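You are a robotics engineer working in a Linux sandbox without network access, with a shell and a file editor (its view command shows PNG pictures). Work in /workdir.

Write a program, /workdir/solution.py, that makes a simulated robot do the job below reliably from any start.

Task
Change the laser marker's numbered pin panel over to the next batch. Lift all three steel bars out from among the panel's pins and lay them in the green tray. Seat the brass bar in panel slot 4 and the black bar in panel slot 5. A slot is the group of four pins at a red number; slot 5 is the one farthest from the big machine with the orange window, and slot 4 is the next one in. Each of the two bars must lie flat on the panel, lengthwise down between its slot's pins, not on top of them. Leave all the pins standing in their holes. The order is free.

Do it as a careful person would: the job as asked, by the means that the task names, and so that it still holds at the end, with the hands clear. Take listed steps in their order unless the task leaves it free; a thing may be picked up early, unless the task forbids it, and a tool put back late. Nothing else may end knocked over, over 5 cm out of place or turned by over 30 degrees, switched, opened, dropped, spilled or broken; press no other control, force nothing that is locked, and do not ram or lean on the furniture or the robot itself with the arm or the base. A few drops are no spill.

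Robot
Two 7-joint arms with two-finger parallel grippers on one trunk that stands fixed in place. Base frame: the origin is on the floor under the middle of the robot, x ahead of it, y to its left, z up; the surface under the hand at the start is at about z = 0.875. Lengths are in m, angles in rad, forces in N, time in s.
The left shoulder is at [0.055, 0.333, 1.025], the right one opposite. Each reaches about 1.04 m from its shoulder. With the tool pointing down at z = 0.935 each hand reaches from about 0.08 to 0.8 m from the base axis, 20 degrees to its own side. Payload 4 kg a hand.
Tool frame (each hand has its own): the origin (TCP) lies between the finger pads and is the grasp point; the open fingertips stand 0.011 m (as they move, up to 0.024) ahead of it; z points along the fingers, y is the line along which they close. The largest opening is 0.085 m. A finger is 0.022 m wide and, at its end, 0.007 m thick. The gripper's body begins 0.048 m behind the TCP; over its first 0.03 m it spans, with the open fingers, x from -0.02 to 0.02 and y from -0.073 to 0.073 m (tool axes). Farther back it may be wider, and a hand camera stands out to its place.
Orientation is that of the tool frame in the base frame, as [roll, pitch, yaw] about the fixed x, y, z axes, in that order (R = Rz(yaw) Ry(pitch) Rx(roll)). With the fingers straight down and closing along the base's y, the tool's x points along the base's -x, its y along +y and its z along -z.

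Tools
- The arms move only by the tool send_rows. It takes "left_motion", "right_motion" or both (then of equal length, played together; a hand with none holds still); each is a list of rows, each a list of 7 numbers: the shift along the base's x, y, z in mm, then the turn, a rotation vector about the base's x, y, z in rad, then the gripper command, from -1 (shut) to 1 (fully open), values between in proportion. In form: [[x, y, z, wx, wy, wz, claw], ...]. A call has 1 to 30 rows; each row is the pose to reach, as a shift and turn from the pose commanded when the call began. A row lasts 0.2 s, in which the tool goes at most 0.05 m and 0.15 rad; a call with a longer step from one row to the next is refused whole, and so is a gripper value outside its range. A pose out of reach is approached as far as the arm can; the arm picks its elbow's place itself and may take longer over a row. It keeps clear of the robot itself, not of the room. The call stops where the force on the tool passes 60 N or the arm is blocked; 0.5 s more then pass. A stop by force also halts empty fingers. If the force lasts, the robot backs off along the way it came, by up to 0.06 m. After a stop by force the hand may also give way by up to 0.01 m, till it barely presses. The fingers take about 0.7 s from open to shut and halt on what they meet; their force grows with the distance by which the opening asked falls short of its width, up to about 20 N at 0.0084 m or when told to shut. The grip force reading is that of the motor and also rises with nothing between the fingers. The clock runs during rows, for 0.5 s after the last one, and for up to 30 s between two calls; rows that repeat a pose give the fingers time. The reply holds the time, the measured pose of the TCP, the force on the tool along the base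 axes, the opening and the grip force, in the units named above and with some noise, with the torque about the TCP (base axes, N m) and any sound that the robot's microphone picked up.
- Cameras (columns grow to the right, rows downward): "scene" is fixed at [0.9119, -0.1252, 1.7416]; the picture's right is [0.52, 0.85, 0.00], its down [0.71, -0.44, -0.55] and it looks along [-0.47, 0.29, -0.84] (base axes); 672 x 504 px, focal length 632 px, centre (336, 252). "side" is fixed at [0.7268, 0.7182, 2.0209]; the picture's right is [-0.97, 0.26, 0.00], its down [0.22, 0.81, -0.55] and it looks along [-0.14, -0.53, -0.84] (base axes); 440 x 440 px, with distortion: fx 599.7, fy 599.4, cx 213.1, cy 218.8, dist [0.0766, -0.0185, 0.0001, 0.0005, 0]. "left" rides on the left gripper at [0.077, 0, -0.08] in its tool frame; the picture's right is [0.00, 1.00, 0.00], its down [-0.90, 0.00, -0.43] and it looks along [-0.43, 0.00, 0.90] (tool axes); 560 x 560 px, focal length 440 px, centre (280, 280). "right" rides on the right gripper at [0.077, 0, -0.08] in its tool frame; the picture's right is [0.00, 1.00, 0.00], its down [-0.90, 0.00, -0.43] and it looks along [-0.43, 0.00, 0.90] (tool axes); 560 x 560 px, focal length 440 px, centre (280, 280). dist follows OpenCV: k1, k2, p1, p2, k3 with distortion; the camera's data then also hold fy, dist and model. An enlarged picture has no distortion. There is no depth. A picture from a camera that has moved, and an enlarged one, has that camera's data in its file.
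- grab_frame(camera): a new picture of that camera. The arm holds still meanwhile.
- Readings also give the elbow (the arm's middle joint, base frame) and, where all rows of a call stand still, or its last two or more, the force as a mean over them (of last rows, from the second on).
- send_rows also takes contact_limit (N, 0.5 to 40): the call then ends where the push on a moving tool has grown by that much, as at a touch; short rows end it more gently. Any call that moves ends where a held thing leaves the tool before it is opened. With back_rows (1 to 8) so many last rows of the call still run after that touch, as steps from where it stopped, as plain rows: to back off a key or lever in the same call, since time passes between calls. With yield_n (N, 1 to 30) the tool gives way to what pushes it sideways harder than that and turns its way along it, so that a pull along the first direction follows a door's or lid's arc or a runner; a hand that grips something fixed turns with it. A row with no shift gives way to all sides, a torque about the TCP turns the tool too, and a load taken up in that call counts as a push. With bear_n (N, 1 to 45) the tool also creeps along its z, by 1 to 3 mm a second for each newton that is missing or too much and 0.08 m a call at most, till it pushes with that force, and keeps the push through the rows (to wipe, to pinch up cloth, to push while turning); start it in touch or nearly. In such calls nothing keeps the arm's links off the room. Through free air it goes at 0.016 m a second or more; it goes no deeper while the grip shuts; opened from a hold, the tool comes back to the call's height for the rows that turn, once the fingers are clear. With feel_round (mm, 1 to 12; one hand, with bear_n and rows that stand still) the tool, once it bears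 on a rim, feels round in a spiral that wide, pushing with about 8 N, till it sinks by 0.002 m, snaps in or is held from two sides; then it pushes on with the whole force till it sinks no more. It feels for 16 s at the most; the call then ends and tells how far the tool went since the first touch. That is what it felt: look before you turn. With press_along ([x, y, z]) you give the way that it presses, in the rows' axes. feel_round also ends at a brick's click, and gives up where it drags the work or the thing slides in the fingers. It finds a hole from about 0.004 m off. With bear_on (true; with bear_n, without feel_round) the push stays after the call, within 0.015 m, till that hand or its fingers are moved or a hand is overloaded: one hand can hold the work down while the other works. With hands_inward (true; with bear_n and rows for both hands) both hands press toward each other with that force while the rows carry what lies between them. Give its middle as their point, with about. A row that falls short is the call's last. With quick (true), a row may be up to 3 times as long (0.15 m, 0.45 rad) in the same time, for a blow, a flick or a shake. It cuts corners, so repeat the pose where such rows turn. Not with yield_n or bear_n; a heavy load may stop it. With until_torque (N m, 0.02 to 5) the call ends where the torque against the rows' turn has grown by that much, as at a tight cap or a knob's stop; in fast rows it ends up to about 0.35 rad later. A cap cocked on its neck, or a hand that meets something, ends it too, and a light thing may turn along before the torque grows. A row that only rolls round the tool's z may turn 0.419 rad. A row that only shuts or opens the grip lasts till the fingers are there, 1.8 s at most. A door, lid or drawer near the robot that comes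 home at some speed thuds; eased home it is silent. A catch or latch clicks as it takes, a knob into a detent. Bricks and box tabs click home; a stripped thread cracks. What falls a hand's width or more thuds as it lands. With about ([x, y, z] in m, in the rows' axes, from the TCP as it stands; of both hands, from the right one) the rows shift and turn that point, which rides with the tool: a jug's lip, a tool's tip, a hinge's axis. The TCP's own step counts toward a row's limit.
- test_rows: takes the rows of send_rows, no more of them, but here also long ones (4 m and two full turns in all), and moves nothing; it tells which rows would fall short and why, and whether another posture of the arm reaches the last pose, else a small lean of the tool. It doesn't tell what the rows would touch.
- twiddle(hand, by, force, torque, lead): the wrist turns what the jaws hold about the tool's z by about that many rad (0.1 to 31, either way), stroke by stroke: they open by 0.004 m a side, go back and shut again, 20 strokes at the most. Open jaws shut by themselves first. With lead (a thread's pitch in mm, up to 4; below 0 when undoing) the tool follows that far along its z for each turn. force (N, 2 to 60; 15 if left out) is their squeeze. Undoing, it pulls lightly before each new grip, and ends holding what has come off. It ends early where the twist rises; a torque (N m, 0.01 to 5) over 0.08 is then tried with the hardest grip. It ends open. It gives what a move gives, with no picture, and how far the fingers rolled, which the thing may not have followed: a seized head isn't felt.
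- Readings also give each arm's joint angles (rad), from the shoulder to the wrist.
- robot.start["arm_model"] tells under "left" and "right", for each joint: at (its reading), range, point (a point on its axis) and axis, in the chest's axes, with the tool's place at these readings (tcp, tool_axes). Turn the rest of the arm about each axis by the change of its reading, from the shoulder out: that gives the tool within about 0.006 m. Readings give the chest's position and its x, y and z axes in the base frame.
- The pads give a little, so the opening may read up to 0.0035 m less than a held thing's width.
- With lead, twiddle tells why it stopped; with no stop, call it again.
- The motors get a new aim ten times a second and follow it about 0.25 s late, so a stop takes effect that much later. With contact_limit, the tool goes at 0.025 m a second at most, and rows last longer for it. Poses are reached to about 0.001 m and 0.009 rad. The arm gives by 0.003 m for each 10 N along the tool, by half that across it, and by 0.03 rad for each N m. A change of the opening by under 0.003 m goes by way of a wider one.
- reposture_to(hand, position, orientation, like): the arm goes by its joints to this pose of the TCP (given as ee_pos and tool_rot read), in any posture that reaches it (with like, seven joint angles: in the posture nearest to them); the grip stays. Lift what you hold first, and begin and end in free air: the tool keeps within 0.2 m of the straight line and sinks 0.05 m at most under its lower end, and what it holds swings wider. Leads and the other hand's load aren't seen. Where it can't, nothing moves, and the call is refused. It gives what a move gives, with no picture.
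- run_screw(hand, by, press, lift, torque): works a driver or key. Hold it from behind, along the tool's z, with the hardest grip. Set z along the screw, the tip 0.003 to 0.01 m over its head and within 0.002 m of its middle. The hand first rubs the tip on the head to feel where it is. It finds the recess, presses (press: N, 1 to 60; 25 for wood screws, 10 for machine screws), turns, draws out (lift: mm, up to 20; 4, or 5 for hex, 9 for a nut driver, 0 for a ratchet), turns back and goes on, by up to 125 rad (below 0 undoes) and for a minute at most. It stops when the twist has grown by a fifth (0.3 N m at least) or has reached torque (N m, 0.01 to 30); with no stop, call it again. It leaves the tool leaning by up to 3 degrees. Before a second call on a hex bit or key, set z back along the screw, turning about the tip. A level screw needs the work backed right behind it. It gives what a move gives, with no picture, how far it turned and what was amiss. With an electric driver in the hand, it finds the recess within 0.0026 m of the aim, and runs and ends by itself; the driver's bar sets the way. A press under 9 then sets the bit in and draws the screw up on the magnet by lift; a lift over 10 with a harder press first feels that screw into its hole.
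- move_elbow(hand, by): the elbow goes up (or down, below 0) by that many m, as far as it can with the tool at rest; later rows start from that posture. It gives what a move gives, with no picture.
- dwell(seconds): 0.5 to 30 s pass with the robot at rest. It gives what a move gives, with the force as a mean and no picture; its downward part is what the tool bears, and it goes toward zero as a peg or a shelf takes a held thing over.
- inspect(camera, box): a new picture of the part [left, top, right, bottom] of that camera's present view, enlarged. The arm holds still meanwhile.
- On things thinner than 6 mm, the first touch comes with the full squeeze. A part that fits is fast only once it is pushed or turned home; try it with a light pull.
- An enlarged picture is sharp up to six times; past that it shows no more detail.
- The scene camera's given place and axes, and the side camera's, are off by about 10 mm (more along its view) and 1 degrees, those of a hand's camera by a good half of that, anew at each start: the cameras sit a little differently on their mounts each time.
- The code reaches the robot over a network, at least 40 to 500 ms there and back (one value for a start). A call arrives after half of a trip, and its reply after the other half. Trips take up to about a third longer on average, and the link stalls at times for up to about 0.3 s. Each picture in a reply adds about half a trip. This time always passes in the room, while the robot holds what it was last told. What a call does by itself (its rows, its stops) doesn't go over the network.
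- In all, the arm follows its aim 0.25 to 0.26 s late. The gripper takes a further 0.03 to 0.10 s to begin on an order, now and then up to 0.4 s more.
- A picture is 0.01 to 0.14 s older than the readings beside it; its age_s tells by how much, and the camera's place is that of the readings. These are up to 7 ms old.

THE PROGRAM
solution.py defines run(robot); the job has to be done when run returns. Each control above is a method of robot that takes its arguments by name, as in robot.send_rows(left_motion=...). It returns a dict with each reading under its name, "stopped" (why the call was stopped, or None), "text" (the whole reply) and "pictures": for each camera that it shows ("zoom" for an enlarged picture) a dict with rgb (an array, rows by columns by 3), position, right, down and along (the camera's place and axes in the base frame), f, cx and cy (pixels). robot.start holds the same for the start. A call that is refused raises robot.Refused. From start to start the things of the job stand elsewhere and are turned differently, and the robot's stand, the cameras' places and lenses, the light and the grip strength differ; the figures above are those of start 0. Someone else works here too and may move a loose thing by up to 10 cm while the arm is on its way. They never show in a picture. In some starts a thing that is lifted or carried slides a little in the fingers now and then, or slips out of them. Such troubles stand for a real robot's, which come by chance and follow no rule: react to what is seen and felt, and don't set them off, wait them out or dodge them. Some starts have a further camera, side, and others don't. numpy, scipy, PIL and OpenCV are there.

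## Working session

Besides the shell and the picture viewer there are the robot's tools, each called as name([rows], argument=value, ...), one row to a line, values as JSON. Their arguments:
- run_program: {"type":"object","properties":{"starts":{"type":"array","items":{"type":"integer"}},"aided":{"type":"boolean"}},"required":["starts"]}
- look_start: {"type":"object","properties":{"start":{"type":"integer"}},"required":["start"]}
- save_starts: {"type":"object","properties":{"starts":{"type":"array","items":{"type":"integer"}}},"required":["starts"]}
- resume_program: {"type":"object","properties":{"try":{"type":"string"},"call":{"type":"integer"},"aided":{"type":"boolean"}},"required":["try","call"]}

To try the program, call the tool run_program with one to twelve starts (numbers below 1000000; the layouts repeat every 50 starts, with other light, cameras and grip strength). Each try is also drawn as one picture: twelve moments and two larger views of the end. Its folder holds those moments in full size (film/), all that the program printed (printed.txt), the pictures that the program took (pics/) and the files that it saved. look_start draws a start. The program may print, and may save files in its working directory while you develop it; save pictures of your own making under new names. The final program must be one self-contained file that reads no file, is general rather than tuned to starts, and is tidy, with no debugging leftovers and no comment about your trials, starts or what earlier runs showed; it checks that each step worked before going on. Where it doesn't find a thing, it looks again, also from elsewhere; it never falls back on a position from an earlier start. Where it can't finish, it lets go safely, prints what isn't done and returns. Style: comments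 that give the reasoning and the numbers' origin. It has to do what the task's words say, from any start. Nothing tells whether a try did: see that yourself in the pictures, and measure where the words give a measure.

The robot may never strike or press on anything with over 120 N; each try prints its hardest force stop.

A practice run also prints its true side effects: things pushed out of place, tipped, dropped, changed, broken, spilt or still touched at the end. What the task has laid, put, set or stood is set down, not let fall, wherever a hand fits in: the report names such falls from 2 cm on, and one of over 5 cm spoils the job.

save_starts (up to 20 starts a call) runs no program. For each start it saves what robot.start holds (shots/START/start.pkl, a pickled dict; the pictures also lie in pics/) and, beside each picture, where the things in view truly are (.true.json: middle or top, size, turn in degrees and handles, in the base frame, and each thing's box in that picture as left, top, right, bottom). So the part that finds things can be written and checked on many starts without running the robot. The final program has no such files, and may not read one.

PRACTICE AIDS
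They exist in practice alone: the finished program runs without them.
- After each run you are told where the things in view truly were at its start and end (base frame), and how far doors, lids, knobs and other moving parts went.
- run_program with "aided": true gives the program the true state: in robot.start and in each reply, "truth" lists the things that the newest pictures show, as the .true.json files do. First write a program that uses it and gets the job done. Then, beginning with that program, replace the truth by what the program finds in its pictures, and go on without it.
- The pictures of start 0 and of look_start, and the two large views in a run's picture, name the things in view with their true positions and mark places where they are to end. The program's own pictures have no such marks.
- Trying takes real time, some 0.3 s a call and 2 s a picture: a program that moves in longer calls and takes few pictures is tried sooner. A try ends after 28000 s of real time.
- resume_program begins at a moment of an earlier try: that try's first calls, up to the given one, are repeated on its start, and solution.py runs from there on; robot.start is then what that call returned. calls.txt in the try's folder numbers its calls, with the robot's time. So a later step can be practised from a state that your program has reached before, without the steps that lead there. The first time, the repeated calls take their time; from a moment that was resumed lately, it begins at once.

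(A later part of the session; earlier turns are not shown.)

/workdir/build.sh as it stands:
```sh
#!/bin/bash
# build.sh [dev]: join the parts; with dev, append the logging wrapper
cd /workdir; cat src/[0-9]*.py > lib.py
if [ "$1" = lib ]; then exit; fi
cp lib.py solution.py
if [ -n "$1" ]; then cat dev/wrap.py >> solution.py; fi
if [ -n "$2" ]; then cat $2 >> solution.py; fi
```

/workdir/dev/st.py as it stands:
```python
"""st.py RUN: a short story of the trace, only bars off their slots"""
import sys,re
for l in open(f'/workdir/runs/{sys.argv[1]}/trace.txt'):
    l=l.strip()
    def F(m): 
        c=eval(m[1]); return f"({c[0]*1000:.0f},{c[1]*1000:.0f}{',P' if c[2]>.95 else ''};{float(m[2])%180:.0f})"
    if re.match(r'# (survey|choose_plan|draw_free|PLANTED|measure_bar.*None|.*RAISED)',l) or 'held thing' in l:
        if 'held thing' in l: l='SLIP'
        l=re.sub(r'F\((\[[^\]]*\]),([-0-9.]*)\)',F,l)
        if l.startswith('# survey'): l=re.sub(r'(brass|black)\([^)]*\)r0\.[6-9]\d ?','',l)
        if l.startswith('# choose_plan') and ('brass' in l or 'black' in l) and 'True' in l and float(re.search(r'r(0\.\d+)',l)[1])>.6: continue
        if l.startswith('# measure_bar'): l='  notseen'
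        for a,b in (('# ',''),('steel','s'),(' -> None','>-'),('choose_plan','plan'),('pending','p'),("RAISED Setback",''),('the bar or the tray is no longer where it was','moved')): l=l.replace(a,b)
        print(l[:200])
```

run_program(starts=[1200,2303,3406,4508,5611,6714,7817,8920,9023,10126,11229,12332])

```text
start 1200: the program ran to its end; ended at 314 s after 143 calls; force stops 0; side effects: none; picture: runs/027_start1200/film.png
truly, at the start (base frame, m): steel bar middle [0.69, 0.215, 0.965], turned 135.0 degrees; done tray top [0.359, -0.011, 0.879], turned -97.0 degrees; brass bar middle [0.474, 0.049, 0.878], turned 135.0 degrees; panel slot 4 top [0.687, 0.212, 0.962], turned 135.0 degrees; black aluminium bar middle [0.544, -0.021, 0.88], turned 135.0 degrees; panel slot 5 top [0.636, 0.262, 0.962], turned 135.0 degrees; steel bar middle [0.737, 0.161, 0.965], turned 135.0 degrees; steel bar middle [0.788, 0.111, 0.965], turned 135.0 degrees; marked-parts tray middle [0.359, -0.011, 0.881], turned -97.0 degrees; locating pin middle [0.61, 0.251, 0.963], turned 135.0 degrees; locating pin middle [0.625, 0.236, 0.963], turned 135.0 degrees; locating pin middle [0.661, 0.201, 0.963], turned 135.0 degrees; locating pin middle [0.676, 0.186, 0.963], turned 135.0 degrees; locating pin middle [0.711, 0.15, 0.963], turned 135.0 degrees
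truly, at the end (base frame, m): steel bar middle [0.373, 0.034, 0.882], turned -157.0 degrees; done tray top [0.358, -0.011, 0.879], turned -97.0 degrees; brass bar middle [0.685, 0.212, 0.965], turned 135.0 degrees; panel slot 4 top [0.687, 0.212, 0.962], turned 135.0 degrees; black aluminium bar middle [0.636, 0.262, 0.965], turned 135.0 degrees; panel slot 5 top [0.636, 0.262, 0.962], turned 135.0 degrees; steel bar middle [0.36, -0.009, 0.882], turned -142.0 degrees; steel bar middle [0.354, -0.051, 0.882], turned -157.0 degrees; gauge lever middle [0.321, 0.788, 1.07], turned to -0.0 degrees (shut 0.0, open 30.0); gauge plunger middle [0.356, 0.752, 1.012], slid to -0.0 (shut 0.0, open 0.014); marked-parts tray middle [0.358, -0.011, 0.881], turned -97.0 degrees; degreaser spray middle [0.216, 0.81, 1.01], turned -60.0 degrees; thickness gauge middle [0.339, 0.735, 0.98], turned 135.0 degrees; parts scale middle [0.495, 0.608, 0.884], turned 135.0 degrees; glass cleaner spray middle [0.156, 0.919, 1.01], turned -75.0 degrees; station two button flap middle [0.754, -0.282, 0.893], turned to -0.0 degrees (shut 0.0, open 115.0)
truly, parts that move: gauge lever turns from 0 (shut) to 30 (open) degrees: -0 at the start, -0 to -0 on the way, -0 at the end; gauge plunger slides from 0 (shut) to 14 (open) mm: -0 at the start, -0 to -0 on the way, -0 at the end; station two button flap turns from 0 (shut) to 115 (open) degrees: -0 at the start, -0 to -0 on the way, -0 at the end
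Setback: the bar did not stay where it was set down
The panel is changed over.

start 2303: the program ran to its end; ended at 375 s after 179 calls; force stops 0; side effects: none; picture: runs/027_start2303/film.png
truly, at the start (base frame, m): steel bar middle [0.69, 0.215, 0.965], turned 135.0 degrees; done tray top [0.372, -0.02, 0.879], turned 72.0 degrees; brass bar middle [0.474, 0.049, 0.878], turned 135.0 degrees; panel slot 4 top [0.687, 0.212, 0.962], turned 135.0 degrees; black aluminium bar middle [0.544, -0.021, 0.88], turned 135.0 degrees; panel slot 5 top [0.636, 0.262, 0.962], turned 135.0 degrees; steel bar middle [0.737, 0.161, 0.965], turned 135.0 degrees; steel bar middle [0.788, 0.111, 0.965], turned 135.0 degrees; marked-parts tray middle [0.372, -0.02, 0.881], turned 72.0 degrees; locating pin middle [0.61, 0.251, 0.963], turned 135.0 degrees; locating pin middle [0.625, 0.236, 0.963], turned 135.0 degrees; locating pin middle [0.647, 0.288, 0.963], turned 135.0 degrees; locating pin middle [0.662, 0.273, 0.963], turned 135.0 degrees; locating pin middle [0.661, 0.201, 0.963], turned 135.0 degrees; locating pin middle [0.676, 0.186, 0.963], turned 135.0 degrees; locating pin middle [0.698, 0.238, 0.963], turned 135.0 degrees
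truly, at the end (base frame, m): steel bar middle [0.354, -0.061, 0.882], turned -138.0 degrees; done tray top [0.372, -0.02, 0.879], turned 72.0 degrees; brass bar middle [0.688, 0.212, 0.965], turned 135.0 degrees; panel slot 4 top [0.687, 0.212, 0.962], turned 135.0 degrees; black aluminium bar middle [0.638, 0.262, 0.965], turned 135.0 degrees; panel slot 5 top [0.636, 0.262, 0.962], turned 135.0 degrees; steel bar middle [0.368, -0.017, 0.882], turned -138.0 degrees; steel bar middle [0.385, 0.023, 0.882], turned 42.0 degrees; gauge lever middle [0.321, 0.788, 1.07], turned to -0.0 degrees (shut 0.0, open 30.0); gauge plunger middle [0.356, 0.752, 1.012], slid to -0.0 (shut 0.0, open 0.014); marked-parts tray middle [0.372, -0.02, 0.881], turned 72.0 degrees; degreaser spray middle [0.216, 0.81, 1.01], turned -60.0 degrees; thickness gauge middle [0.339, 0.735, 0.98], turned 135.0 degrees; parts scale middle [0.495, 0.608, 0.884], turned 135.0 degrees; glass cleaner spray middle [0.156, 0.919, 1.01], turned -75.0 degrees; station three button flap middle [0.577, -0.459, 0.893], turned to -0.0 degrees (shut 0.0, open 115.0)
truly, parts that move: gauge lever turns from 0 (shut) to 30 (open) degrees: -0 at the start, -0 to -0 on the way, -0 at the end; gauge plunger slides from 0 (shut) to 14 (open) mm: -0 at the start, -0 to -0 on the way, -0 at the end; parts scale tare button slides from 0 (shut) to 2 (open) mm: -0 at the start, -0 to -0 on the way, -0 at the end; station three button flap turns from 0 (shut) to 115 (open) degrees: -0 at the start, -0 to -0 on the way, -0 at the end; station two button flap turns from 0 (shut) to 115 (open) degrees: -0 at the start, -0 to -0 on the way, -0 at the end; station two start button slides from 0 (shut) to 4 (open) mm: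 -0 at the start, -0 to -0 on the way, -0 at the end; station three start button slides from 0 (shut) to 4 (open) mm: -0 at the start, -0 to -0 on the way, -0 at the end
Setback: stopped in row 11 (right hand): the held thing left the tool; the commanded pose is now the measured one
Setback: the bar or the tray is no longer where it was
The panel is changed over.

start 3406: the program ran to its end; ended at 522 s after 240 calls; force stops 0; side effects: none; picture: runs/027_start3406/film.png
truly, at the start (base frame, m): steel bar middle [0.725, 0.179, 0.965], turned 135.0 degrees; done tray top [0.418, -0.086, 0.88], turned -48.0 degrees; brass bar middle [0.509, 0.014, 0.878], turned 135.0 degrees; panel slot 4 top [0.722, 0.176, 0.962], turned 135.0 degrees; black aluminium bar middle [0.566, -0.056, 0.88], turned 57.0 degrees; panel slot 5 top [0.672, 0.227, 0.962], turned 135.0 degrees; steel bar middle [0.773, 0.126, 0.965], turned 135.0 degrees; steel bar middle [0.823, 0.075, 0.965], turned 135.0 degrees; marked-parts tray middle [0.418, -0.086, 0.882], turned -48.0 degrees; locating pin middle [0.646, 0.216, 0.963], turned 135.0 degrees; locating pin middle [0.661, 0.201, 0.963], turned 135.0 degrees; locating pin middle [0.683, 0.253, 0.963], turned 135.0 degrees; locating pin middle [0.696, 0.165, 0.963], turned 135.0 degrees; locating pin middle [0.698, 0.238, 0.963], turned 135.0 degrees; locating pin middle [0.711, 0.15, 0.963], turned 135.0 degrees
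truly, at the end (base frame, m): steel bar middle [0.411, -0.089, 0.883], turned 27.0 degrees; done tray top [0.418, -0.086, 0.88], turned -48.0 degrees; brass bar middle [0.722, 0.176, 0.965], turned 135.0 degrees; panel slot 4 top [0.722, 0.176, 0.962], turned 135.0 degrees; black aluminium bar middle [0.672, 0.225, 0.965], turned 135.0 degrees; panel slot 5 top [0.672, 0.227, 0.962], turned 135.0 degrees; steel bar middle [0.448, -0.121, 0.884], turned 177.0 degrees; steel bar middle [0.4, -0.039, 0.883], turned -138.0 degrees; gauge lever middle [0.356, 0.753, 1.07], turned to -0.0 degrees (shut 0.0, open 30.0); gauge plunger middle [0.392, 0.717, 1.012], slid to -0.0 (shut 0.0, open 0.014); marked-parts tray middle [0.418, -0.086, 0.882], turned -48.0 degrees; degreaser spray middle [0.251, 0.774, 1.01], turned -60.0 degrees; thickness gauge middle [0.375, 0.7, 0.98], turned 135.0 degrees; glass cleaner spray middle [0.191, 0.884, 1.01], turned -75.0 degrees; station three button flap middle [0.613, -0.494, 0.893], turned to -0.0 degrees (shut 0.0, open 115.0); parts scale middle [0.53, 0.573, 0.884], turned 135.0 degrees
truly, parts that move: gauge lever turns from 0 (shut) to 30 (open) degrees: -0 at the start, -0 to -0 on the way, -0 at the end; gauge plunger slides from 0 (shut) to 14 (open) mm: -0 at the start, -0 to -0 on the way, -0 at the end; station three button flap turns from 0 (shut) to 115 (open) degrees: -0 at the start, -0 to -0 on the way, -0 at the end; station two button flap turns from 0 (shut) to 115 (open) degrees: -0 at the start, -0 to -0 on the way, -0 at the end; station two start button slides from 0 (shut) to 4 (open) mm: -0 at the start, -0 to -0 on the way, -0 at the end; station three start button slides from 0 (shut) to 4 (open) mm: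 -0 at the start, -0 to -0 on the way, -0 at the end
Setback: stopped in row 7 (right hand): the held thing left the tool; the commanded pose is now the measured one
Setback: stopped in row 10 (right hand): the held thing left the tool; the commanded pose is now the measured one
Setback: the bar did not stay where it was set down
The panel is changed over.

start 4508: the program ran to its end; ended at 370 s after 146 calls; force stops 0; side effects: none; picture: runs/027_start4508/film.png
truly, at the start (base frame, m): steel bar middle [0.725, 0.25, 0.965], turned 135.0 degrees; done tray top [0.453, -0.1, 0.88], turned -82.0 degrees; brass bar middle [0.509, 0.085, 0.878], turned 135.0 degrees; panel slot 4 top [0.722, 0.247, 0.962], turned 135.0 degrees; black aluminium bar middle [0.597, 0.033, 0.88], turned 143.0 degrees; panel slot 5 top [0.672, 0.298, 0.962], turned 135.0 degrees; steel bar middle [0.773, 0.196, 0.965], turned 135.0 degrees; steel bar middle [0.823, 0.146, 0.965], turned 135.0 degrees; marked-parts tray middle [0.453, -0.1, 0.882], turned -82.0 degrees; locating pin middle [0.646, 0.287, 0.963], turned 135.0 degrees; locating pin middle [0.661, 0.272, 0.963], turned 135.0 degrees; locating pin middle [0.683, 0.324, 0.963], turned 135.0 degrees; locating pin middle [0.696, 0.236, 0.963], turned 135.0 degrees; locating pin middle [0.698, 0.309, 0.963], turned 135.0 degrees
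truly, at the end (base frame, m): 
truly, parts that move: gauge lever turns from 0 (shut) to 30 (open) degrees: -0 at the start, -0 to -0 on the way, -0 at the end; gauge plunger slides from 0 (shut) to 14 (open) mm: -0 at the start, -0 to -0 on the way, -0 at the end; station one button flap turns from 0 (shut) to 115 (open) degrees: -0 at the start, -0 to -0 on the way, -0 at the end; station one start button slides from 0 (shut) to 4 (open) mm: -0 at the start, -0 to -0 on the way, -0 at the end; station three button flap turns from 0 (shut) to 115 (open) degrees: -0 at the start, -0 to -0 on the way, -0 at the end; station three start button slides from 0 (shut) to 4 (open) mm: -0 at the start, -0 to -0 on the way, -0 at the end; station two button flap turns from 0 (shut) to 115 (open) degrees: -0 at the start, -0 to -0 on the way, -0 at the end; station two start button slides from 0 (shut) to 4 (open) mm: -0 at the start, -0 to -0 on the way, -0 at the end
Setback: stopped in row 5 (right hand): the held thing left the tool; the commanded pose is now the measured one
The panel is changed over.

start 5611: the program ran to its end; ended at 264 s after 129 calls; force stops 0; side effects: none; picture: runs/027_start5611/film.png
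truly, at the start (base frame, m): steel bar middle [0.69, 0.215, 0.965], turned 135.0 degrees; done tray top [0.48, -0.176, 0.881], turned -102.0 degrees; brass bar middle [0.474, 0.049, 0.878], turned 135.0 degrees; panel slot 4 top [0.687, 0.212, 0.962], turned 135.0 degrees; black aluminium bar middle [0.544, -0.021, 0.88], turned 135.0 degrees; panel slot 5 top [0.636, 0.262, 0.962], turned 135.0 degrees; steel bar middle [0.737, 0.161, 0.965], turned 135.0 degrees; steel bar middle [0.788, 0.111, 0.965], turned 135.0 degrees; locating pin middle [0.61, 0.251, 0.963], turned 135.0 degrees; locating pin middle [0.625, 0.236, 0.963], turned 135.0 degrees; locating pin middle [0.647, 0.288, 0.963], turned 135.0 degrees; locating pin middle [0.661, 0.201, 0.963], turned 135.0 degrees; locating pin middle [0.662, 0.273, 0.963], turned 135.0 degrees; locating pin middle [0.676, 0.186, 0.963], turned 135.0 degrees; locating pin middle [0.698, 0.238, 0.963], turned 135.0 degrees; marked-parts tray middle [0.48, -0.176, 0.883], turned -102.0 degrees
truly, at the end (base frame, m): steel bar middle [0.483, -0.162, 0.884], turned -132.0 degrees; done tray top [0.482, -0.175, 0.881], turned -102.0 degrees; brass bar middle [0.687, 0.213, 0.965], turned 136.0 degrees; panel slot 4 top [0.687, 0.212, 0.962], turned 135.0 degrees; black aluminium bar middle [0.636, 0.263, 0.965], turned 135.0 degrees; panel slot 5 top [0.636, 0.262, 0.962], turned 135.0 degrees; steel bar middle [0.473, -0.204, 0.883], turned -132.0 degrees; steel bar middle [0.494, -0.117, 0.884], turned 63.0 degrees; marked-parts tray middle [0.482, -0.175, 0.883], turned -102.0 degrees; parts scale middle [0.495, 0.608, 0.884], turned 135.0 degrees; station three button flap middle [0.577, -0.459, 0.893],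 turned to -0.0 degrees (shut 0.0, open 115.0); station three start button middle [0.583, -0.464, 0.891], slid to -0.0 (shut 0.0, open 0.004); station two button flap middle [0.754, -0.282, 0.893], turned to -0.0 degrees (shut 0.0, open 115.0); station two start button middle [0.759, -0.287, 0.891], slid to -0.0 (shut 0.0, open 0.004)
truly, parts that move: station three button flap turns from 0 (shut) to 115 (open) degrees: -0 at the start, -0 to -0 on the way, -0 at the end; station three start button slides from 0 (shut) to 4 (open) mm: -0 at the start, -0 to -0 on the way, -0 at the end; station two button flap turns from 0 (shut) to 115 (open) degrees: -0 at the start, -0 to -0 on the way, -0 at the end; station two start button slides from 0 (shut) to 4 (open) mm: -0 at the start, -0 to -0 on the way, -0 at the end; station three upper jaw slides from 0 (shut) to 4 (open) mm: -0 at the start, -0 to -0 on the way, -0 at the end; station three lower jaw slides from 0 (shut) to 4 (open) mm: -0 at the start, -0 to -0 on the way, -0 at the end
The panel is changed over.

start 6714: the program ran to its end; ended at 240 s after 113 calls; force stops 0; side effects: none; picture: runs/027_start6714/film.png
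truly, at the start (base frame, m): steel bar middle [0.725, 0.179, 0.965], turned 135.0 degrees; done tray top [0.65, -0.185, 0.88], turned -33.0 degrees; brass bar middle [0.509, 0.014, 0.878], turned 135.0 degrees; panel slot 4 top [0.722, 0.176, 0.962], turned 135.0 degrees; black aluminium bar middle [0.58, -0.057, 0.88], turned 135.0 degrees; panel slot 5 top [0.672, 0.227, 0.962], turned 135.0 degrees; steel bar middle [0.773, 0.126, 0.965], turned 135.0 degrees; steel bar middle [0.823, 0.075, 0.965], turned 135.0 degrees; locating pin middle [0.646, 0.216, 0.963], turned 135.0 degrees; locating pin middle [0.661, 0.201, 0.963], turned 135.0 degrees; locating pin middle [0.683, 0.253, 0.963], turned 135.0 degrees; locating pin middle [0.698, 0.238, 0.963], turned 135.0 degrees; locating pin middle [0.696, 0.165, 0.963], turned 135.0 degrees; locating pin middle [0.711, 0.15, 0.963], turned 135.0 degrees; locating pin middle [0.733, 0.202, 0.963], turned 135.0 degrees; marked-parts tray middle [0.65, -0.185, 0.882], turned -33.0 degrees
truly, at the end (base frame, m): steel bar middle [0.616, -0.16, 0.884], turned 147.0 degrees; done tray top [0.65, -0.184, 0.88], turned -33.0 degrees; brass bar middle [0.723, 0.178, 0.965], turned 135.0 degrees; panel slot 4 top [0.722, 0.176, 0.962], turned 135.0 degrees; black aluminium bar middle [0.673, 0.227, 0.965], turned 135.0 degrees; panel slot 5 top [0.672, 0.227, 0.962], turned 135.0 degrees; steel bar middle [0.689, -0.209, 0.883], turned 147.0 degrees; steel bar middle [0.652, -0.182, 0.883], turned 147.0 degrees; marked-parts tray middle [0.65, -0.184, 0.882], turned -33.0 degrees; station three button flap middle [0.613, -0.494, 0.893], turned to -0.0 degrees (shut 0.0, open 115.0); station three start button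 middle [0.618, -0.499, 0.891], slid to -0.0 (shut 0.0, open 0.004); parts scale middle [0.53, 0.573, 0.884], turned 135.0 degrees; station two button flap middle [0.79, -0.317, 0.893], turned to -0.0 degrees (shut 0.0, open 115.0); station two start button middle [0.795, -0.322, 0.891], slid to -0.0 (shut 0.0, open 0.004)
truly, parts that move: station three button flap turns from 0 (shut) to 115 (open) degrees: -0 at the start, -0 to -0 on the way, -0 at the end; station three start button slides from 0 (shut) to 4 (open) mm: -0 at the start, -0 to -0 on the way, -0 at the end; station two button flap turns from 0 (shut) to 115 (open) degrees: -0 at the start, -0 to -0 on the way, -0 at the end; station two start button slides from 0 (shut) to 4 (open) mm: -0 at the start, -0 to -0 on the way, -0 at the end; station one button flap turns from 0 (shut) to 115 (open) degrees: -0 at the start, -0 to -0 on the way, -0 at the end
The panel is changed over.

start 7817: the program ran to its end; ended at 276 s after 132 calls; force stops 0; side effects: none; picture: runs/027_start7817/film.png
truly, at the start (base frame, m): steel bar middle [0.69, 0.215, 0.965], turned 135.0 degrees; done tray top [0.358, -0.045, 0.88], turned -42.0 degrees; brass bar middle [0.474, 0.049, 0.878], turned 135.0 degrees; panel slot 4 top [0.687, 0.212, 0.962], turned 135.0 degrees; black aluminium bar middle [0.544, -0.021, 0.88], turned 135.0 degrees; panel slot 5 top [0.636, 0.262, 0.962], turned 135.0 degrees; steel bar middle [0.737, 0.161, 0.965], turned 135.0 degrees; steel bar middle [0.788, 0.111, 0.965], turned 135.0 degrees; marked-parts tray middle [0.358, -0.045, 0.882], turned -42.0 degrees; locating pin middle [0.61, 0.251, 0.963], turned 135.0 degrees; locating pin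 middle [0.625, 0.236, 0.963], turned 135.0 degrees; locating pin middle [0.647, 0.288, 0.963], turned 135.0 degrees; locating pin middle [0.662, 0.273, 0.963], turned 135.0 degrees; locating pin middle [0.661, 0.201, 0.963], turned 135.0 degrees; locating pin middle [0.676, 0.186, 0.963], turned 135.0 degrees; locating pin middle [0.698, 0.238, 0.963], turned 135.0 degrees
truly, at the end (base frame, m): steel bar middle [0.398, -0.068, 0.883], turned -162.0 degrees; done tray top [0.358, -0.045, 0.88], turned -42.0 degrees; brass bar middle [0.688, 0.213, 0.965], turned 135.0 degrees; panel slot 4 top [0.687, 0.212, 0.962], turned 135.0 degrees; black aluminium bar middle [0.638, 0.264, 0.965], turned 135.0 degrees; panel slot 5 top [0.636, 0.262, 0.962], turned 135.0 degrees; steel bar middle [0.337, -0.002, 0.883], turned -147.0 degrees; steel bar middle [0.358, -0.068, 0.883], turned -132.0 degrees; gauge lever middle [0.321, 0.788, 1.07], turned to -0.0 degrees (shut 0.0, open 30.0); gauge plunger middle [0.356, 0.752, 1.012], slid to -0.0 (shut 0.0, open 0.014); marked-parts tray middle [0.358, -0.045, 0.882], turned -42.0 degrees; degreaser spray middle [0.216, 0.81, 1.01], turned -60.0 degrees; thickness gauge middle [0.339, 0.735, 0.98], turned 135.0 degrees; parts scale middle [0.495, 0.608, 0.884], turned 135.0 degrees; glass cleaner spray middle [0.156, 0.919, 1.01], turned -75.0 degrees; station three button flap middle [0.577, -0.459, 0.893], turned to -0.0 degrees (shut 0.0, open 115.0)
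truly, parts that move: gauge lever turns from 0 (shut) to 30 (open) degrees: -0 at the start, -0 to -0 on the way, -0 at the end; gauge plunger slides from 0 (shut) to 14 (open) mm: -0 at the start, -0 to -0 on the way, -0 at the end; station three button flap turns from 0 (shut) to 115 (open) degrees: -0 at the start, -0 to -0 on the way, -0 at the end; station two button flap turns from 0 (shut) to 115 (open) degrees: -0 at the start, -0 to -0 on the way, -0 at the end; station two start button slides from 0 (shut) to 4 (open) mm: -0 at the start, -0 to -0 on the way, -0 at the end; station three start button slides from 0 (shut) to 4 (open) mm: -0 at the start, -0 to -0 on the way, -0 at the end
The panel is changed over.

start 8920: the program ran to its end; ended at 550 s after 232 calls; force stops 0; side effects: none; picture: runs/027_start8920/film.png
truly, at the start (base frame, m): steel bar middle [0.76, 0.215, 0.965], turned 135.0 degrees; done tray top [0.419, -0.046, 0.879], turned -105.0 degrees; brass bar middle [0.544, 0.049, 0.878], turned 135.0 degrees; panel slot 4 top [0.758, 0.212, 0.962], turned 135.0 degrees; black aluminium bar middle [0.615, -0.021, 0.88], turned 135.0 degrees; panel slot 5 top [0.707, 0.262, 0.962], turned 135.0 degrees; steel bar middle [0.808, 0.161, 0.965], turned 135.0 degrees; steel bar middle [0.859, 0.111, 0.965], turned 135.0 degrees; marked-parts tray middle [0.419, -0.046, 0.881], turned -105.0 degrees; locating pin middle [0.681, 0.251, 0.963], turned 135.0 degrees
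truly, at the end (base frame, m): steel bar middle [0.412, -0.075, 0.882], turned -134.0 degrees; done tray top [0.419, -0.046, 0.879], turned -105.0 degrees; brass bar middle [0.758, 0.213, 0.965], turned 135.0 degrees; panel slot 4 top [0.758, 0.212, 0.962], turned 135.0 degrees; black aluminium bar middle [0.709, 0.263, 0.965], turned 135.0 degrees; panel slot 5 top [0.707, 0.262, 0.962], turned 135.0 degrees; steel bar middle [0.424, -0.03, 0.882], turned 60.0 degrees; steel bar middle [0.435, 0.014, 0.882], turned -120.0 degrees; gauge lever middle [0.391, 0.788, 1.07], turned to -0.0 degrees (shut 0.0, open 30.0); marked-parts tray middle [0.419, -0.046, 0.881], turned -105.0 degrees; gauge plunger middle [0.427, 0.752, 1.012], slid to -0.0 (shut 0.0, open 0.014); degreaser spray middle [0.286, 0.81, 1.01], turned -60.0 degrees; thickness gauge middle [0.41, 0.735, 0.98], turned 135.0 degrees; glass cleaner spray middle [0.226, 0.919, 1.01], turned -75.0 degrees; station three button flap middle [0.648, -0.459, 0.893], turned to -0.0 degrees (shut 0.0, open 115.0); station three start button middle [0.653, -0.464, 0.891], slid to -0.0 (shut 0.0, open 0.004)
truly, parts that move: gauge lever turns from 0 (shut) to 30 (open) degrees: -0 at the start, -0 to -0 on the way, -0 at the end; gauge plunger slides from 0 (shut) to 14 (open) mm: -0 at the start, -0 to -0 on the way, -0 at the end; station three button flap turns from 0 (shut) to 115 (open) degrees: -0 at the start, -0 to -0 on the way, -0 at the end; station three start button slides from 0 (shut) to 4 (open) mm: -0 at the start, -0 to -0 on the way, -0 at the end; station two button flap turns from 0 (shut) to 115 (open) degrees: -0 at the start, -0 to -0 on the way, -0 at the end; station two start button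 slides from 0 (shut) to 4 (open) mm: -0 at the start, -0 to -0 on the way, -0 at the end
Setback: stopped in row 1 (right hand): the held thing left the tool; the commanded pose is now the measured one
Setback: a pose was out of reach
Setback: a pose was out of reach
Setback: the bar or the tray is no longer where it was
Setback: stopped in row 8 (right hand): the held thing left the tool; the commanded pose is now the measured one
The panel is changed over.

start 9023: the program ran to its end; ended at 327 s after 147 calls; force stops 0; side effects: none; picture: runs/027_start9023/film.png
truly, at the start (base frame, m): steel bar middle [0.69, 0.215, 0.965], turned 135.0 degrees; done tray top [0.489, -0.178, 0.881], turned -85.0 degrees; brass bar middle [0.474, 0.049, 0.878], turned 135.0 degrees; panel slot 4 top [0.687, 0.212, 0.962], turned 135.0 degrees; black aluminium bar middle [0.562, -0.016, 0.88], turned 179.0 degrees; panel slot 5 top [0.636, 0.262, 0.962], turned 135.0 degrees; steel bar middle [0.737, 0.161, 0.965], turned 135.0 degrees; steel bar middle [0.788, 0.111, 0.965], turned 135.0 degrees; locating pin middle [0.61, 0.251, 0.963], turned 135.0 degrees; locating pin middle [0.625, 0.236, 0.963], turned 135.0 degrees; marked-parts tray middle [0.489, -0.178, 0.883], turned -85.0 degrees; locating pin middle [0.647, 0.288, 0.963], turned 135.0 degrees; locating pin middle [0.662, 0.273, 0.963], turned 135.0 degrees; locating pin middle [0.661, 0.201, 0.963], turned 135.0 degrees; locating pin middle [0.676, 0.186, 0.963], turned 135.0 degrees; locating pin middle [0.698, 0.238, 0.963], turned 135.0 degrees
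truly, at the end (base frame, m): steel bar middle [0.478, -0.135, 0.884], turned 154.0 degrees; done tray top [0.489, -0.178, 0.881], turned -85.0 degrees; brass bar middle [0.688, 0.211, 0.965], turned 136.0 degrees; panel slot 4 top [0.687, 0.212, 0.962], turned 135.0 degrees; black aluminium bar middle [0.638, 0.262, 0.965], turned 135.0 degrees; panel slot 5 top [0.636, 0.262, 0.962], turned 135.0 degrees; steel bar middle [0.492, -0.21, 0.883], turned -130.0 degrees; steel bar middle [0.505, -0.163, 0.884], turned 171.0 degrees; gauge lever middle [0.321, 0.788, 1.07], turned to -0.0 degrees (shut 0.0, open 30.0); gauge plunger middle [0.356, 0.752, 1.012], slid to -0.0 (shut 0.0, open 0.014); marked-parts tray middle [0.489, -0.178, 0.883], turned -85.0 degrees; degreaser spray trigger middle [0.197, 0.841, 1.1], turned to -0.0 degrees (shut 0.0, open 20.0); degreaser spray middle [0.216, 0.81, 1.01], turned -60.0 degrees; thickness gauge middle [0.339, 0.735, 0.98], turned 135.0 degrees; parts scale middle [0.495, 0.608, 0.884], turned 135.0 degrees; glass cleaner spray middle [0.156, 0.919, 1.01], turned -75.0 degrees
truly, parts that move: gauge lever turns from 0 (shut) to 30 (open) degrees: -0 at the start, -0 to -0 on the way, -0 at the end; gauge plunger slides from 0 (shut) to 14 (open) mm: -0 at the start, -0 to -0 on the way, -0 at the end; degreaser spray trigger turns from 0 (shut) to 20 (open) degrees: -0 at the start, -0 to -0 on the way, -0 at the end; station two button flap turns from 0 (shut) to 115 (open) degrees: -0 at the start, -0 to -0 on the way, -0 at the end; station two start button slides from 0 (shut) to 4 (open) mm: -0 at the start, -0 to -0 on the way, -0 at the end
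Setback: stopped in row 10 (right hand): the held thing left the tool; the commanded pose is now the measured one
The panel is changed over.

start 10126: the program ran to its end; ended at 242 s after 109 calls; force stops 0; side effects: none; picture: runs/027_start10126/film.png
truly, at the start (base frame, m): steel bar middle [0.69, 0.285, 0.965], turned 135.0 degrees; done tray top [0.398, -0.056, 0.88], turned -69.0 degrees; brass bar middle [0.474, 0.12, 0.878], turned 135.0 degrees; panel slot 4 top [0.687, 0.282, 0.962], turned 135.0 degrees; black aluminium bar middle [0.556, 0.035, 0.88], turned -158.0 degrees; panel slot 5 top [0.636, 0.333, 0.962], turned 135.0 degrees; steel bar middle [0.737, 0.232, 0.965], turned 135.0 degrees; steel bar middle [0.788, 0.181, 0.965], turned 135.0 degrees; marked-parts tray middle [0.398, -0.056, 0.882], turned -69.0 degrees; locating pin middle [0.61, 0.322, 0.963], turned 135.0 degrees; locating pin middle [0.625, 0.307, 0.963], turned 135.0 degrees; locating pin middle [0.647, 0.359, 0.963], turned 135.0 degrees; locating pin middle [0.661, 0.272, 0.963], turned 135.0 degrees; locating pin middle [0.662, 0.344, 0.963], turned 135.0 degrees; locating pin middle [0.711, 0.221, 0.963], turned 135.0 degrees; locating pin middle [0.727, 0.206, 0.963], turned 135.0 degrees
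truly, at the end (base frame, m): steel bar middle [0.381, -0.015, 0.883], turned -144.0 degrees; done tray top [0.398, -0.056, 0.88], turned -69.0 degrees; brass bar middle [0.687, 0.283, 0.965], turned 135.0 degrees; panel slot 4 top [0.687, 0.282, 0.962], turned 135.0 degrees; black aluminium bar middle [0.636, 0.335, 0.965], turned 135.0 degrees; panel slot 5 top [0.636, 0.333, 0.962], turned 135.0 degrees; steel bar middle [0.431, -0.092, 0.883], turned -174.0 degrees; steel bar middle [0.387, -0.077, 0.883], turned -144.0 degrees; marked-parts tray middle [0.398, -0.056, 0.882], turned -69.0 degrees; gauge lever middle [0.321, 0.859, 1.07], turned to -0.0 degrees (shut 0.0, open 30.0); gauge plunger middle [0.356, 0.823, 1.012], slid to -0.0 (shut 0.0, open 0.014); thickness gauge middle [0.339, 0.806, 0.98], turned 135.0 degrees; degreaser spray middle [0.216, 0.88, 1.01], turned -60.0 degrees; parts scale middle [0.495, 0.679, 0.884], turned 135.0 degrees; station three button flap middle [0.577, -0.388, 0.893], turned to -0.0 degrees (shut 0.0, open 115.0); station three start button middle [0.583, -0.393, 0.891], slid to -0.0 (shut 0.0, open 0.004)
truly, parts that move: gauge lever turns from 0 (shut) to 30 (open) degrees: -0 at the start, -0 to -0 on the way, -0 at the end; gauge plunger slides from 0 (shut) to 14 (open) mm: -0 at the start, -0 to -0 on the way, -0 at the end; station three button flap turns from 0 (shut) to 115 (open) degrees: -0 at the start, -0 to -0 on the way, -0 at the end; station three start button slides from 0 (shut) to 4 (open) mm: -0 at the start, -0 to -0 on the way, -0 at the end; station two button flap turns from 0 (shut) to 115 (open) degrees: -0 at the start, -0 to -0 on the way, -0 at the end; station two start button slides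 from 0 (shut) to 4 (open) mm: -0 at the start, -0 to -0 on the way, -0 at the end
The panel is changed over.

start 11229: the program ran to its end; ended at 335 s after 135 calls; force stops 0; side effects: none; picture: runs/027_start11229/film.png
truly, at the start (base frame, m): steel bar middle [0.69, 0.215, 0.965], turned 135.0 degrees; done tray top [0.375, 0.045, 0.879], turned 38.0 degrees; brass bar middle [0.475, 0.049, 0.878], turned 133.0 degrees; panel slot 4 top [0.687, 0.212, 0.962], turned 135.0 degrees; black aluminium bar middle [0.525, -0.035, 0.88], turned -60.0 degrees; panel slot 5 top [0.636, 0.262, 0.962], turned 135.0 degrees; steel bar middle [0.737, 0.161, 0.965], turned 135.0 degrees; steel bar middle [0.788, 0.111, 0.965], turned 135.0 degrees; marked-parts tray middle [0.375, 0.045, 0.881], turned 38.0 degrees; locating pin middle [0.61, 0.251, 0.963], turned 135.0 degrees; locating pin middle [0.625, 0.236, 0.963], turned 135.0 degrees; locating pin middle [0.661, 0.201, 0.963], turned 135.0 degrees; locating pin middle [0.676, 0.186, 0.963], turned 135.0 degrees; locating pin middle [0.711, 0.15, 0.963], turned 135.0 degrees; locating pin middle [0.727, 0.135, 0.963], turned 135.0 degrees; locating pin middle [0.647, 0.288, 0.963], turned 135.0 degrees
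truly, at the end (base frame, m): steel bar middle [0.324, 0.011, 0.882], turned -142.0 degrees; done tray top [0.374, 0.045, 0.879], turned 38.0 degrees; brass bar middle [0.687, 0.212, 0.965], turned -45.0 degrees; panel slot 4 top [0.687, 0.212, 0.962], turned 135.0 degrees; black aluminium bar middle [0.637, 0.264, 0.965], turned -45.0 degrees; panel slot 5 top [0.636, 0.262, 0.962], turned 135.0 degrees; steel bar middle [0.373, 0.047, 0.882], turned -142.0 degrees; steel bar middle [0.42, 0.083, 0.882], turned -142.0 degrees; gauge lever middle [0.321, 0.788, 1.07], turned to -0.0 degrees (shut 0.0, open 30.0); gauge plunger middle [0.356, 0.752, 1.012], slid to -0.0 (shut 0.0, open 0.014); degreaser spray trigger middle [0.197, 0.841, 1.1], turned to -0.0 degrees (shut 0.0, open 20.0); degreaser spray middle [0.216, 0.81, 1.01], turned -60.0 degrees; thickness gauge middle [0.339, 0.735, 0.98], turned 135.0 degrees; marked-parts tray middle [0.374, 0.045, 0.881], turned 38.0 degrees; parts scale middle [0.495, 0.608, 0.884], turned 135.0 degrees; glass cleaner spray middle [0.156, 0.919, 1.01], turned -75.0 degrees
truly, parts that move: gauge lever turns from 0 (shut) to 30 (open) degrees: -0 at the start, -0 to -0 on the way, -0 at the end; gauge plunger slides from 0 (shut) to 14 (open) mm: -0 at the start, -0 to -0 on the way, -0 at the end; degreaser spray trigger turns from 0 (shut) to 20 (open) degrees: -0 at the start, -0 to -0 on the way, -0 at the end
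The panel is changed over.

start 12332: the program ran to its end; ended at 251 s after 114 calls; force stops 0; side effects: none; picture: runs/027_start12332/film.png
truly, at the start (base frame, m): steel bar middle [0.725, 0.179, 0.965], turned 135.0 degrees; done tray top [0.424, -0.139, 0.88], turned 59.0 degrees; brass bar middle [0.509, 0.014, 0.878], turned 135.0 degrees; panel slot 4 top [0.722, 0.176, 0.962], turned 135.0 degrees; black aluminium bar middle [0.582, -0.042, 0.88], turned -165.0 degrees; panel slot 5 top [0.672, 0.227, 0.962], turned 135.0 degrees; steel bar middle [0.773, 0.126, 0.965], turned 135.0 degrees; steel bar middle [0.823, 0.075, 0.965], turned 135.0 degrees; marked-parts tray middle [0.424, -0.139, 0.882], turned 59.0 degrees; locating pin middle [0.646, 0.216, 0.963], turned 135.0 degrees; locating pin middle [0.661, 0.201, 0.963], turned 135.0 degrees
truly, at the end (base frame, m): steel bar middle [0.423, -0.139, 0.883], turned -136.0 degrees; done tray top [0.424, -0.139, 0.88], turned 59.0 degrees; brass bar middle [0.723, 0.176, 0.965], turned 135.0 degrees; panel slot 4 top [0.722, 0.176, 0.962], turned 135.0 degrees; black aluminium bar middle [0.673, 0.229, 0.965], turned 135.0 degrees; panel slot 5 top [0.672, 0.227, 0.962], turned 135.0 degrees; steel bar middle [0.456, -0.089, 0.884], turned 59.0 degrees; steel bar middle [0.394, -0.193, 0.883], turned -136.0 degrees; gauge lever middle [0.356, 0.753, 1.07], turned to -0.0 degrees (shut 0.0, open 30.0); degreaser spray trigger middle [0.233, 0.806, 1.1], turned to -0.0 degrees (shut 0.0, open 20.0); marked-parts tray middle [0.424, -0.139, 0.882], turned 59.0 degrees; gauge plunger middle [0.392, 0.717, 1.012], slid to -0.0 (shut 0.0, open 0.014); degreaser spray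 middle [0.251, 0.774, 1.01], turned -60.0 degrees; thickness gauge middle [0.375, 0.7, 0.98], turned 135.0 degrees; glass cleaner spray middle [0.191, 0.884, 1.01], turned -75.0 degrees; station three button flap middle [0.613, -0.494, 0.893], turned to -0.0 degrees (shut 0.0, open 115.0)
truly, parts that move: gauge lever turns from 0 (shut) to 30 (open) degrees: -0 at the start, -0 to -0 on the way, -0 at the end; degreaser spray trigger turns from 0 (shut) to 20 (open) degrees: -0 at the start, -0 to -0 on the way, -0 at the end; gauge plunger slides from 0 (shut) to 14 (open) mm: -0 at the start, -0 to -0 on the way, -0 at the end; station three button flap turns from 0 (shut) to 115 (open) degrees: -0 at the start, -0 to -0 on the way, -0 at the end; station two button flap turns from 0 (shut) to 115 (open) degrees: -0 at the start, -0 to -0 on the way, -0 at the end; station three start button slides from 0 (shut) to 4 (open) mm: -0 at the start, -0 to -0 on the way, -0 at the end
The panel is changed over.
```

View /workdir/runs/027_start4508/film.png

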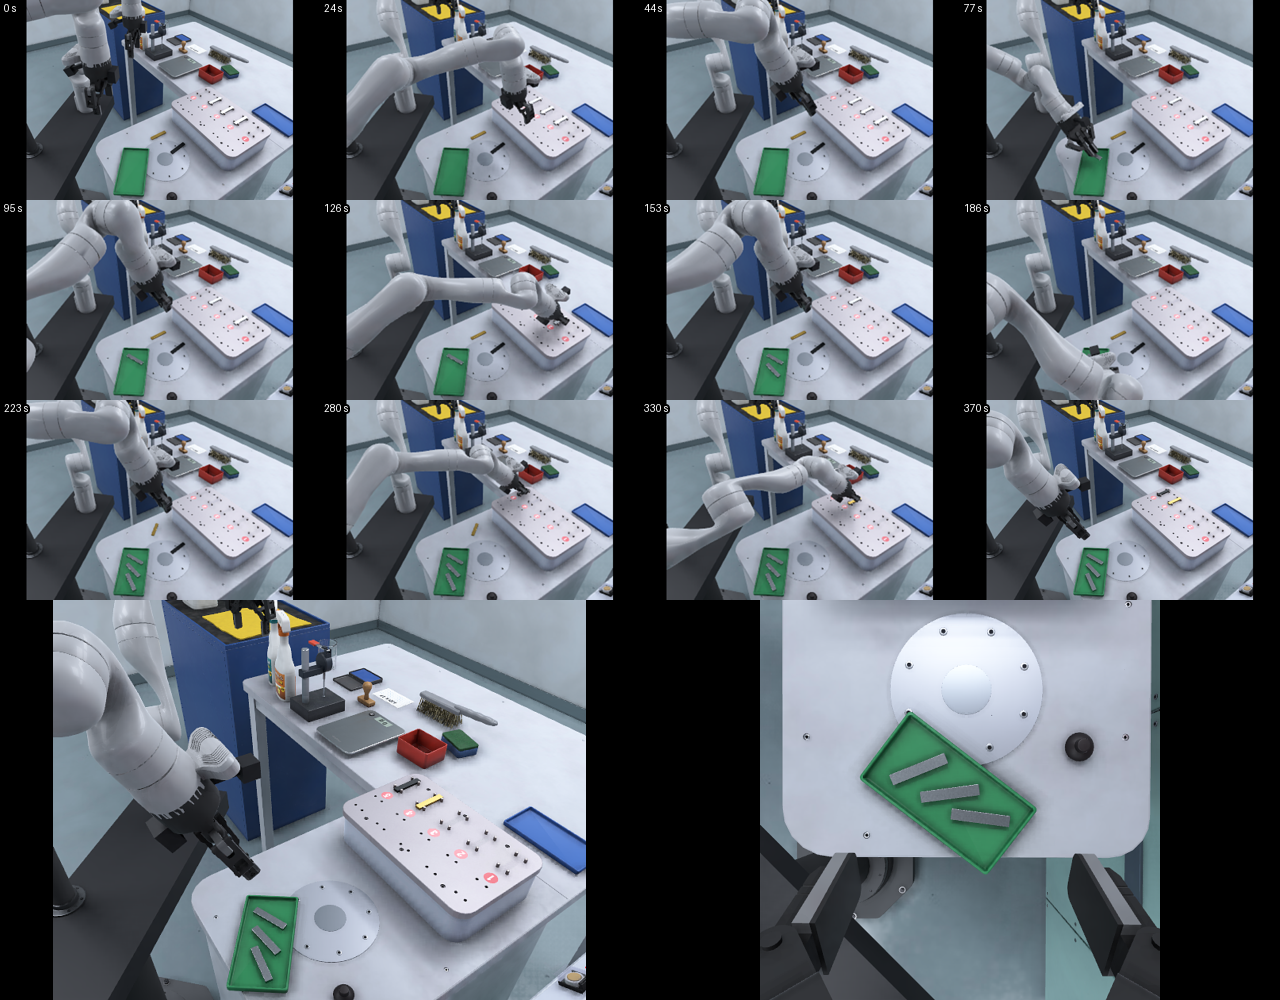

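```bash
cd /workdir && ./build.sh && for r in 1200 2303 3406 8920; do echo == $r; python dev/st.py 027_start$r; done
```

```text
== 1200
survey tray (358,-7;82)[s(738,162,P;45)r0.81 s(689,216,P;45)r0.73 s(788,112,P;45)r0.70] p 5>-
plan [s(738,162,P;45)r0.81] -> [G(t0 a0 l46 o0.028) (358,-7;128) True]
plan [s(689,216,P;45)r0.73] -> [G(t0 a0 l46 o0.028) (373,36;112) True]
plan [s(788,112,P;45)r0.70] -> [G(t0 a0 l46 o0.028) (352,-52;112) True]
see_lying ('the bar did not stay where it was set down')
survey tray (358,-7;82)[s(373,36;113)r0.90 s(354,-50;113)r0.85 s(360,-7;129)r0.81 ] p 1>-
survey tray (358,-7;82)[s(373,36;113)r0.91 s(354,-48;113)r0.83 s(360,-6;129)r0.83 ] p 0>-
== 2303
survey tray (370,-19;72)[s(787,110,P;45)r0.73 s(737,160,P;45)r0.70 s(689,214,P;45)r0.69] p 5>-
plan [s(787,110,P;45)r0.73] -> [G(t0 a0 l46 o0.028) (370,-19;132) True]
SLIP
survey tray (370,-19;72)[s(737,160,P;45)r0.77 s(689,214,P;45)r0.74 s(690,27,P;77)r0.58] p 5>-
plan [s(737,160,P;45)r0.77] -> [G(t0 a0 l46 o0.028) (370,-19;132) True]
plan [s(689,214,P;45)r0.74] -> [G(t0 a0 l46 o0.028) (356,-62;132) True]
plan [s(690,27,P;77)r0.58] -> [G(t0 a0 l46 o0.028) (384,23;132) True]
  notseen
pick ('moved')
survey tray (371,-21;72)[s(367,-18;133)r0.90 s(352,-62;133)r0.90 s(738,80,P;77)r0.72] p 3>-
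plan [s(738,80,P;77)r0.72] -> [G(t0 a0 l46 o0.028) (385,22;132) True]
survey tray (370,-19;72)[s(352,-61;133)r0.91 s(383,23;133)r0.91 s(367,-17;133)r0.87 ] p 0>-
== 3406
survey tray (418,-85;132)[s(774,126,P;45)r0.71 s(824,76,P;45)r0.67 s(725,180,P;45)r0.67] p 5>-
plan [s(774,126,P;45)r0.71] -> [G(t0 a0 l46 o0.028) (448,-118;87) True]
plan [s(824,76,P;45)r0.67] -> [G(t0 a0 l46 o0.028) (401,-39;132) True]
plan [s(725,180,P;45)r0.67] -> [G(t0 a0 l46 o0.028) (405,-97;132) True]
SLIP
survey tray (418,-85;132)[s(447,-120;85)r0.87 s(400,-39;133)r0.87 s(687,159,P;45)r0.68] p 3>-
plan [s(687,159,P;45)r0.68] -> [G(t0 a-0.008 l46 o0.028) (405,-97;132) True]
SLIP
survey tray (418,-85;132)[s(447,-122;89)r0.90 s(400,-39;133)r0.86 s(642,24,P;77)r0.61] p 3>-
plan [s(642,24,P;77)r0.61] -> [G(t0 a0.016 l46 o0.028) (405,-97;132) True]
see_lying ('the bar did not stay where it was set down')
survey tray (418,-85;132)[s(447,-121;85)r0.88 s(409,-100;133)r0.86 s(401,-38;133)r0.86 ] p 3>-
plan [s(409,-100;133)r0.86] -> [G(t0 a0 l46 o0.018) (411,-91;117) True]
survey tray (418,-85;132)[s(447,-121;89)r0.88 s(410,-89;117)r0.87 s(400,-37;133)r0.83 ] p 0>-
== 8920
survey tray (420,-45;75)[s(859,111,P;45)r0.90 s(808,162,P;45)r0.83 s(760,216,P;45)r0.82] p 5>-
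plan [s(859,111,P;45)r0.90] -> [G(t0 a0 l46 o0.028) (432,-1;150) True]
SLIP
survey tray (420,-45;75)[s(435,8;125)r0.90 s(808,162,P;45)r0.85 s(760,216,P;45)r0.81] p 5>-
plan [s(808,162,P;45)r0.85] -> [G(t0 a0 l46 o0.028) (424,-30;150) True]
plan [s(760,216,P;45)r0.81] -> [G(t0 a0 l46 o0.028) (412,-74;135) True]
survey tray (420,-45;75)[s(436,7;125)r0.90 s(424,-28;149)r0.90 s(670,-55;45)r0.64] p 4>-
plan [s(436,7;125)r0.90] -> [G(t0 a0 l46 o0.018) (436,13;150) True]
survey tray (420,-45;75)[s(423,-29;149)r0.88 s(535,-24;45)r0.73 s(674,-52;45)r0.63] p 4>-
plan [s(535,-24;45)r0.73] -> [G(t0 a0 l46 o0.028) (436,13;150) True]
plan [s(674,-52;45)r0.63] -> [G(t0 a0 l46 o0.028) (412,-74;135) True]
  notseen
pick ('moved')
survey tray (420,-45;75)[s(411,-74;137)r0.94 s(423,-28;149)r0.90 s(435,16;149)r0.88 ] p 2>-
SLIP
SLIP
survey tray (420,-45;75)[s(411,-74;137)r0.91 s(424,-29;149)r0.86 s(436,16;149)r0.85 ] p 1>-
survey tray (420,-45;75)[s(412,-74;137)r0.91 s(424,-29;149)r0.89 s(435,16;149)r0.88 ] p 0>-
```

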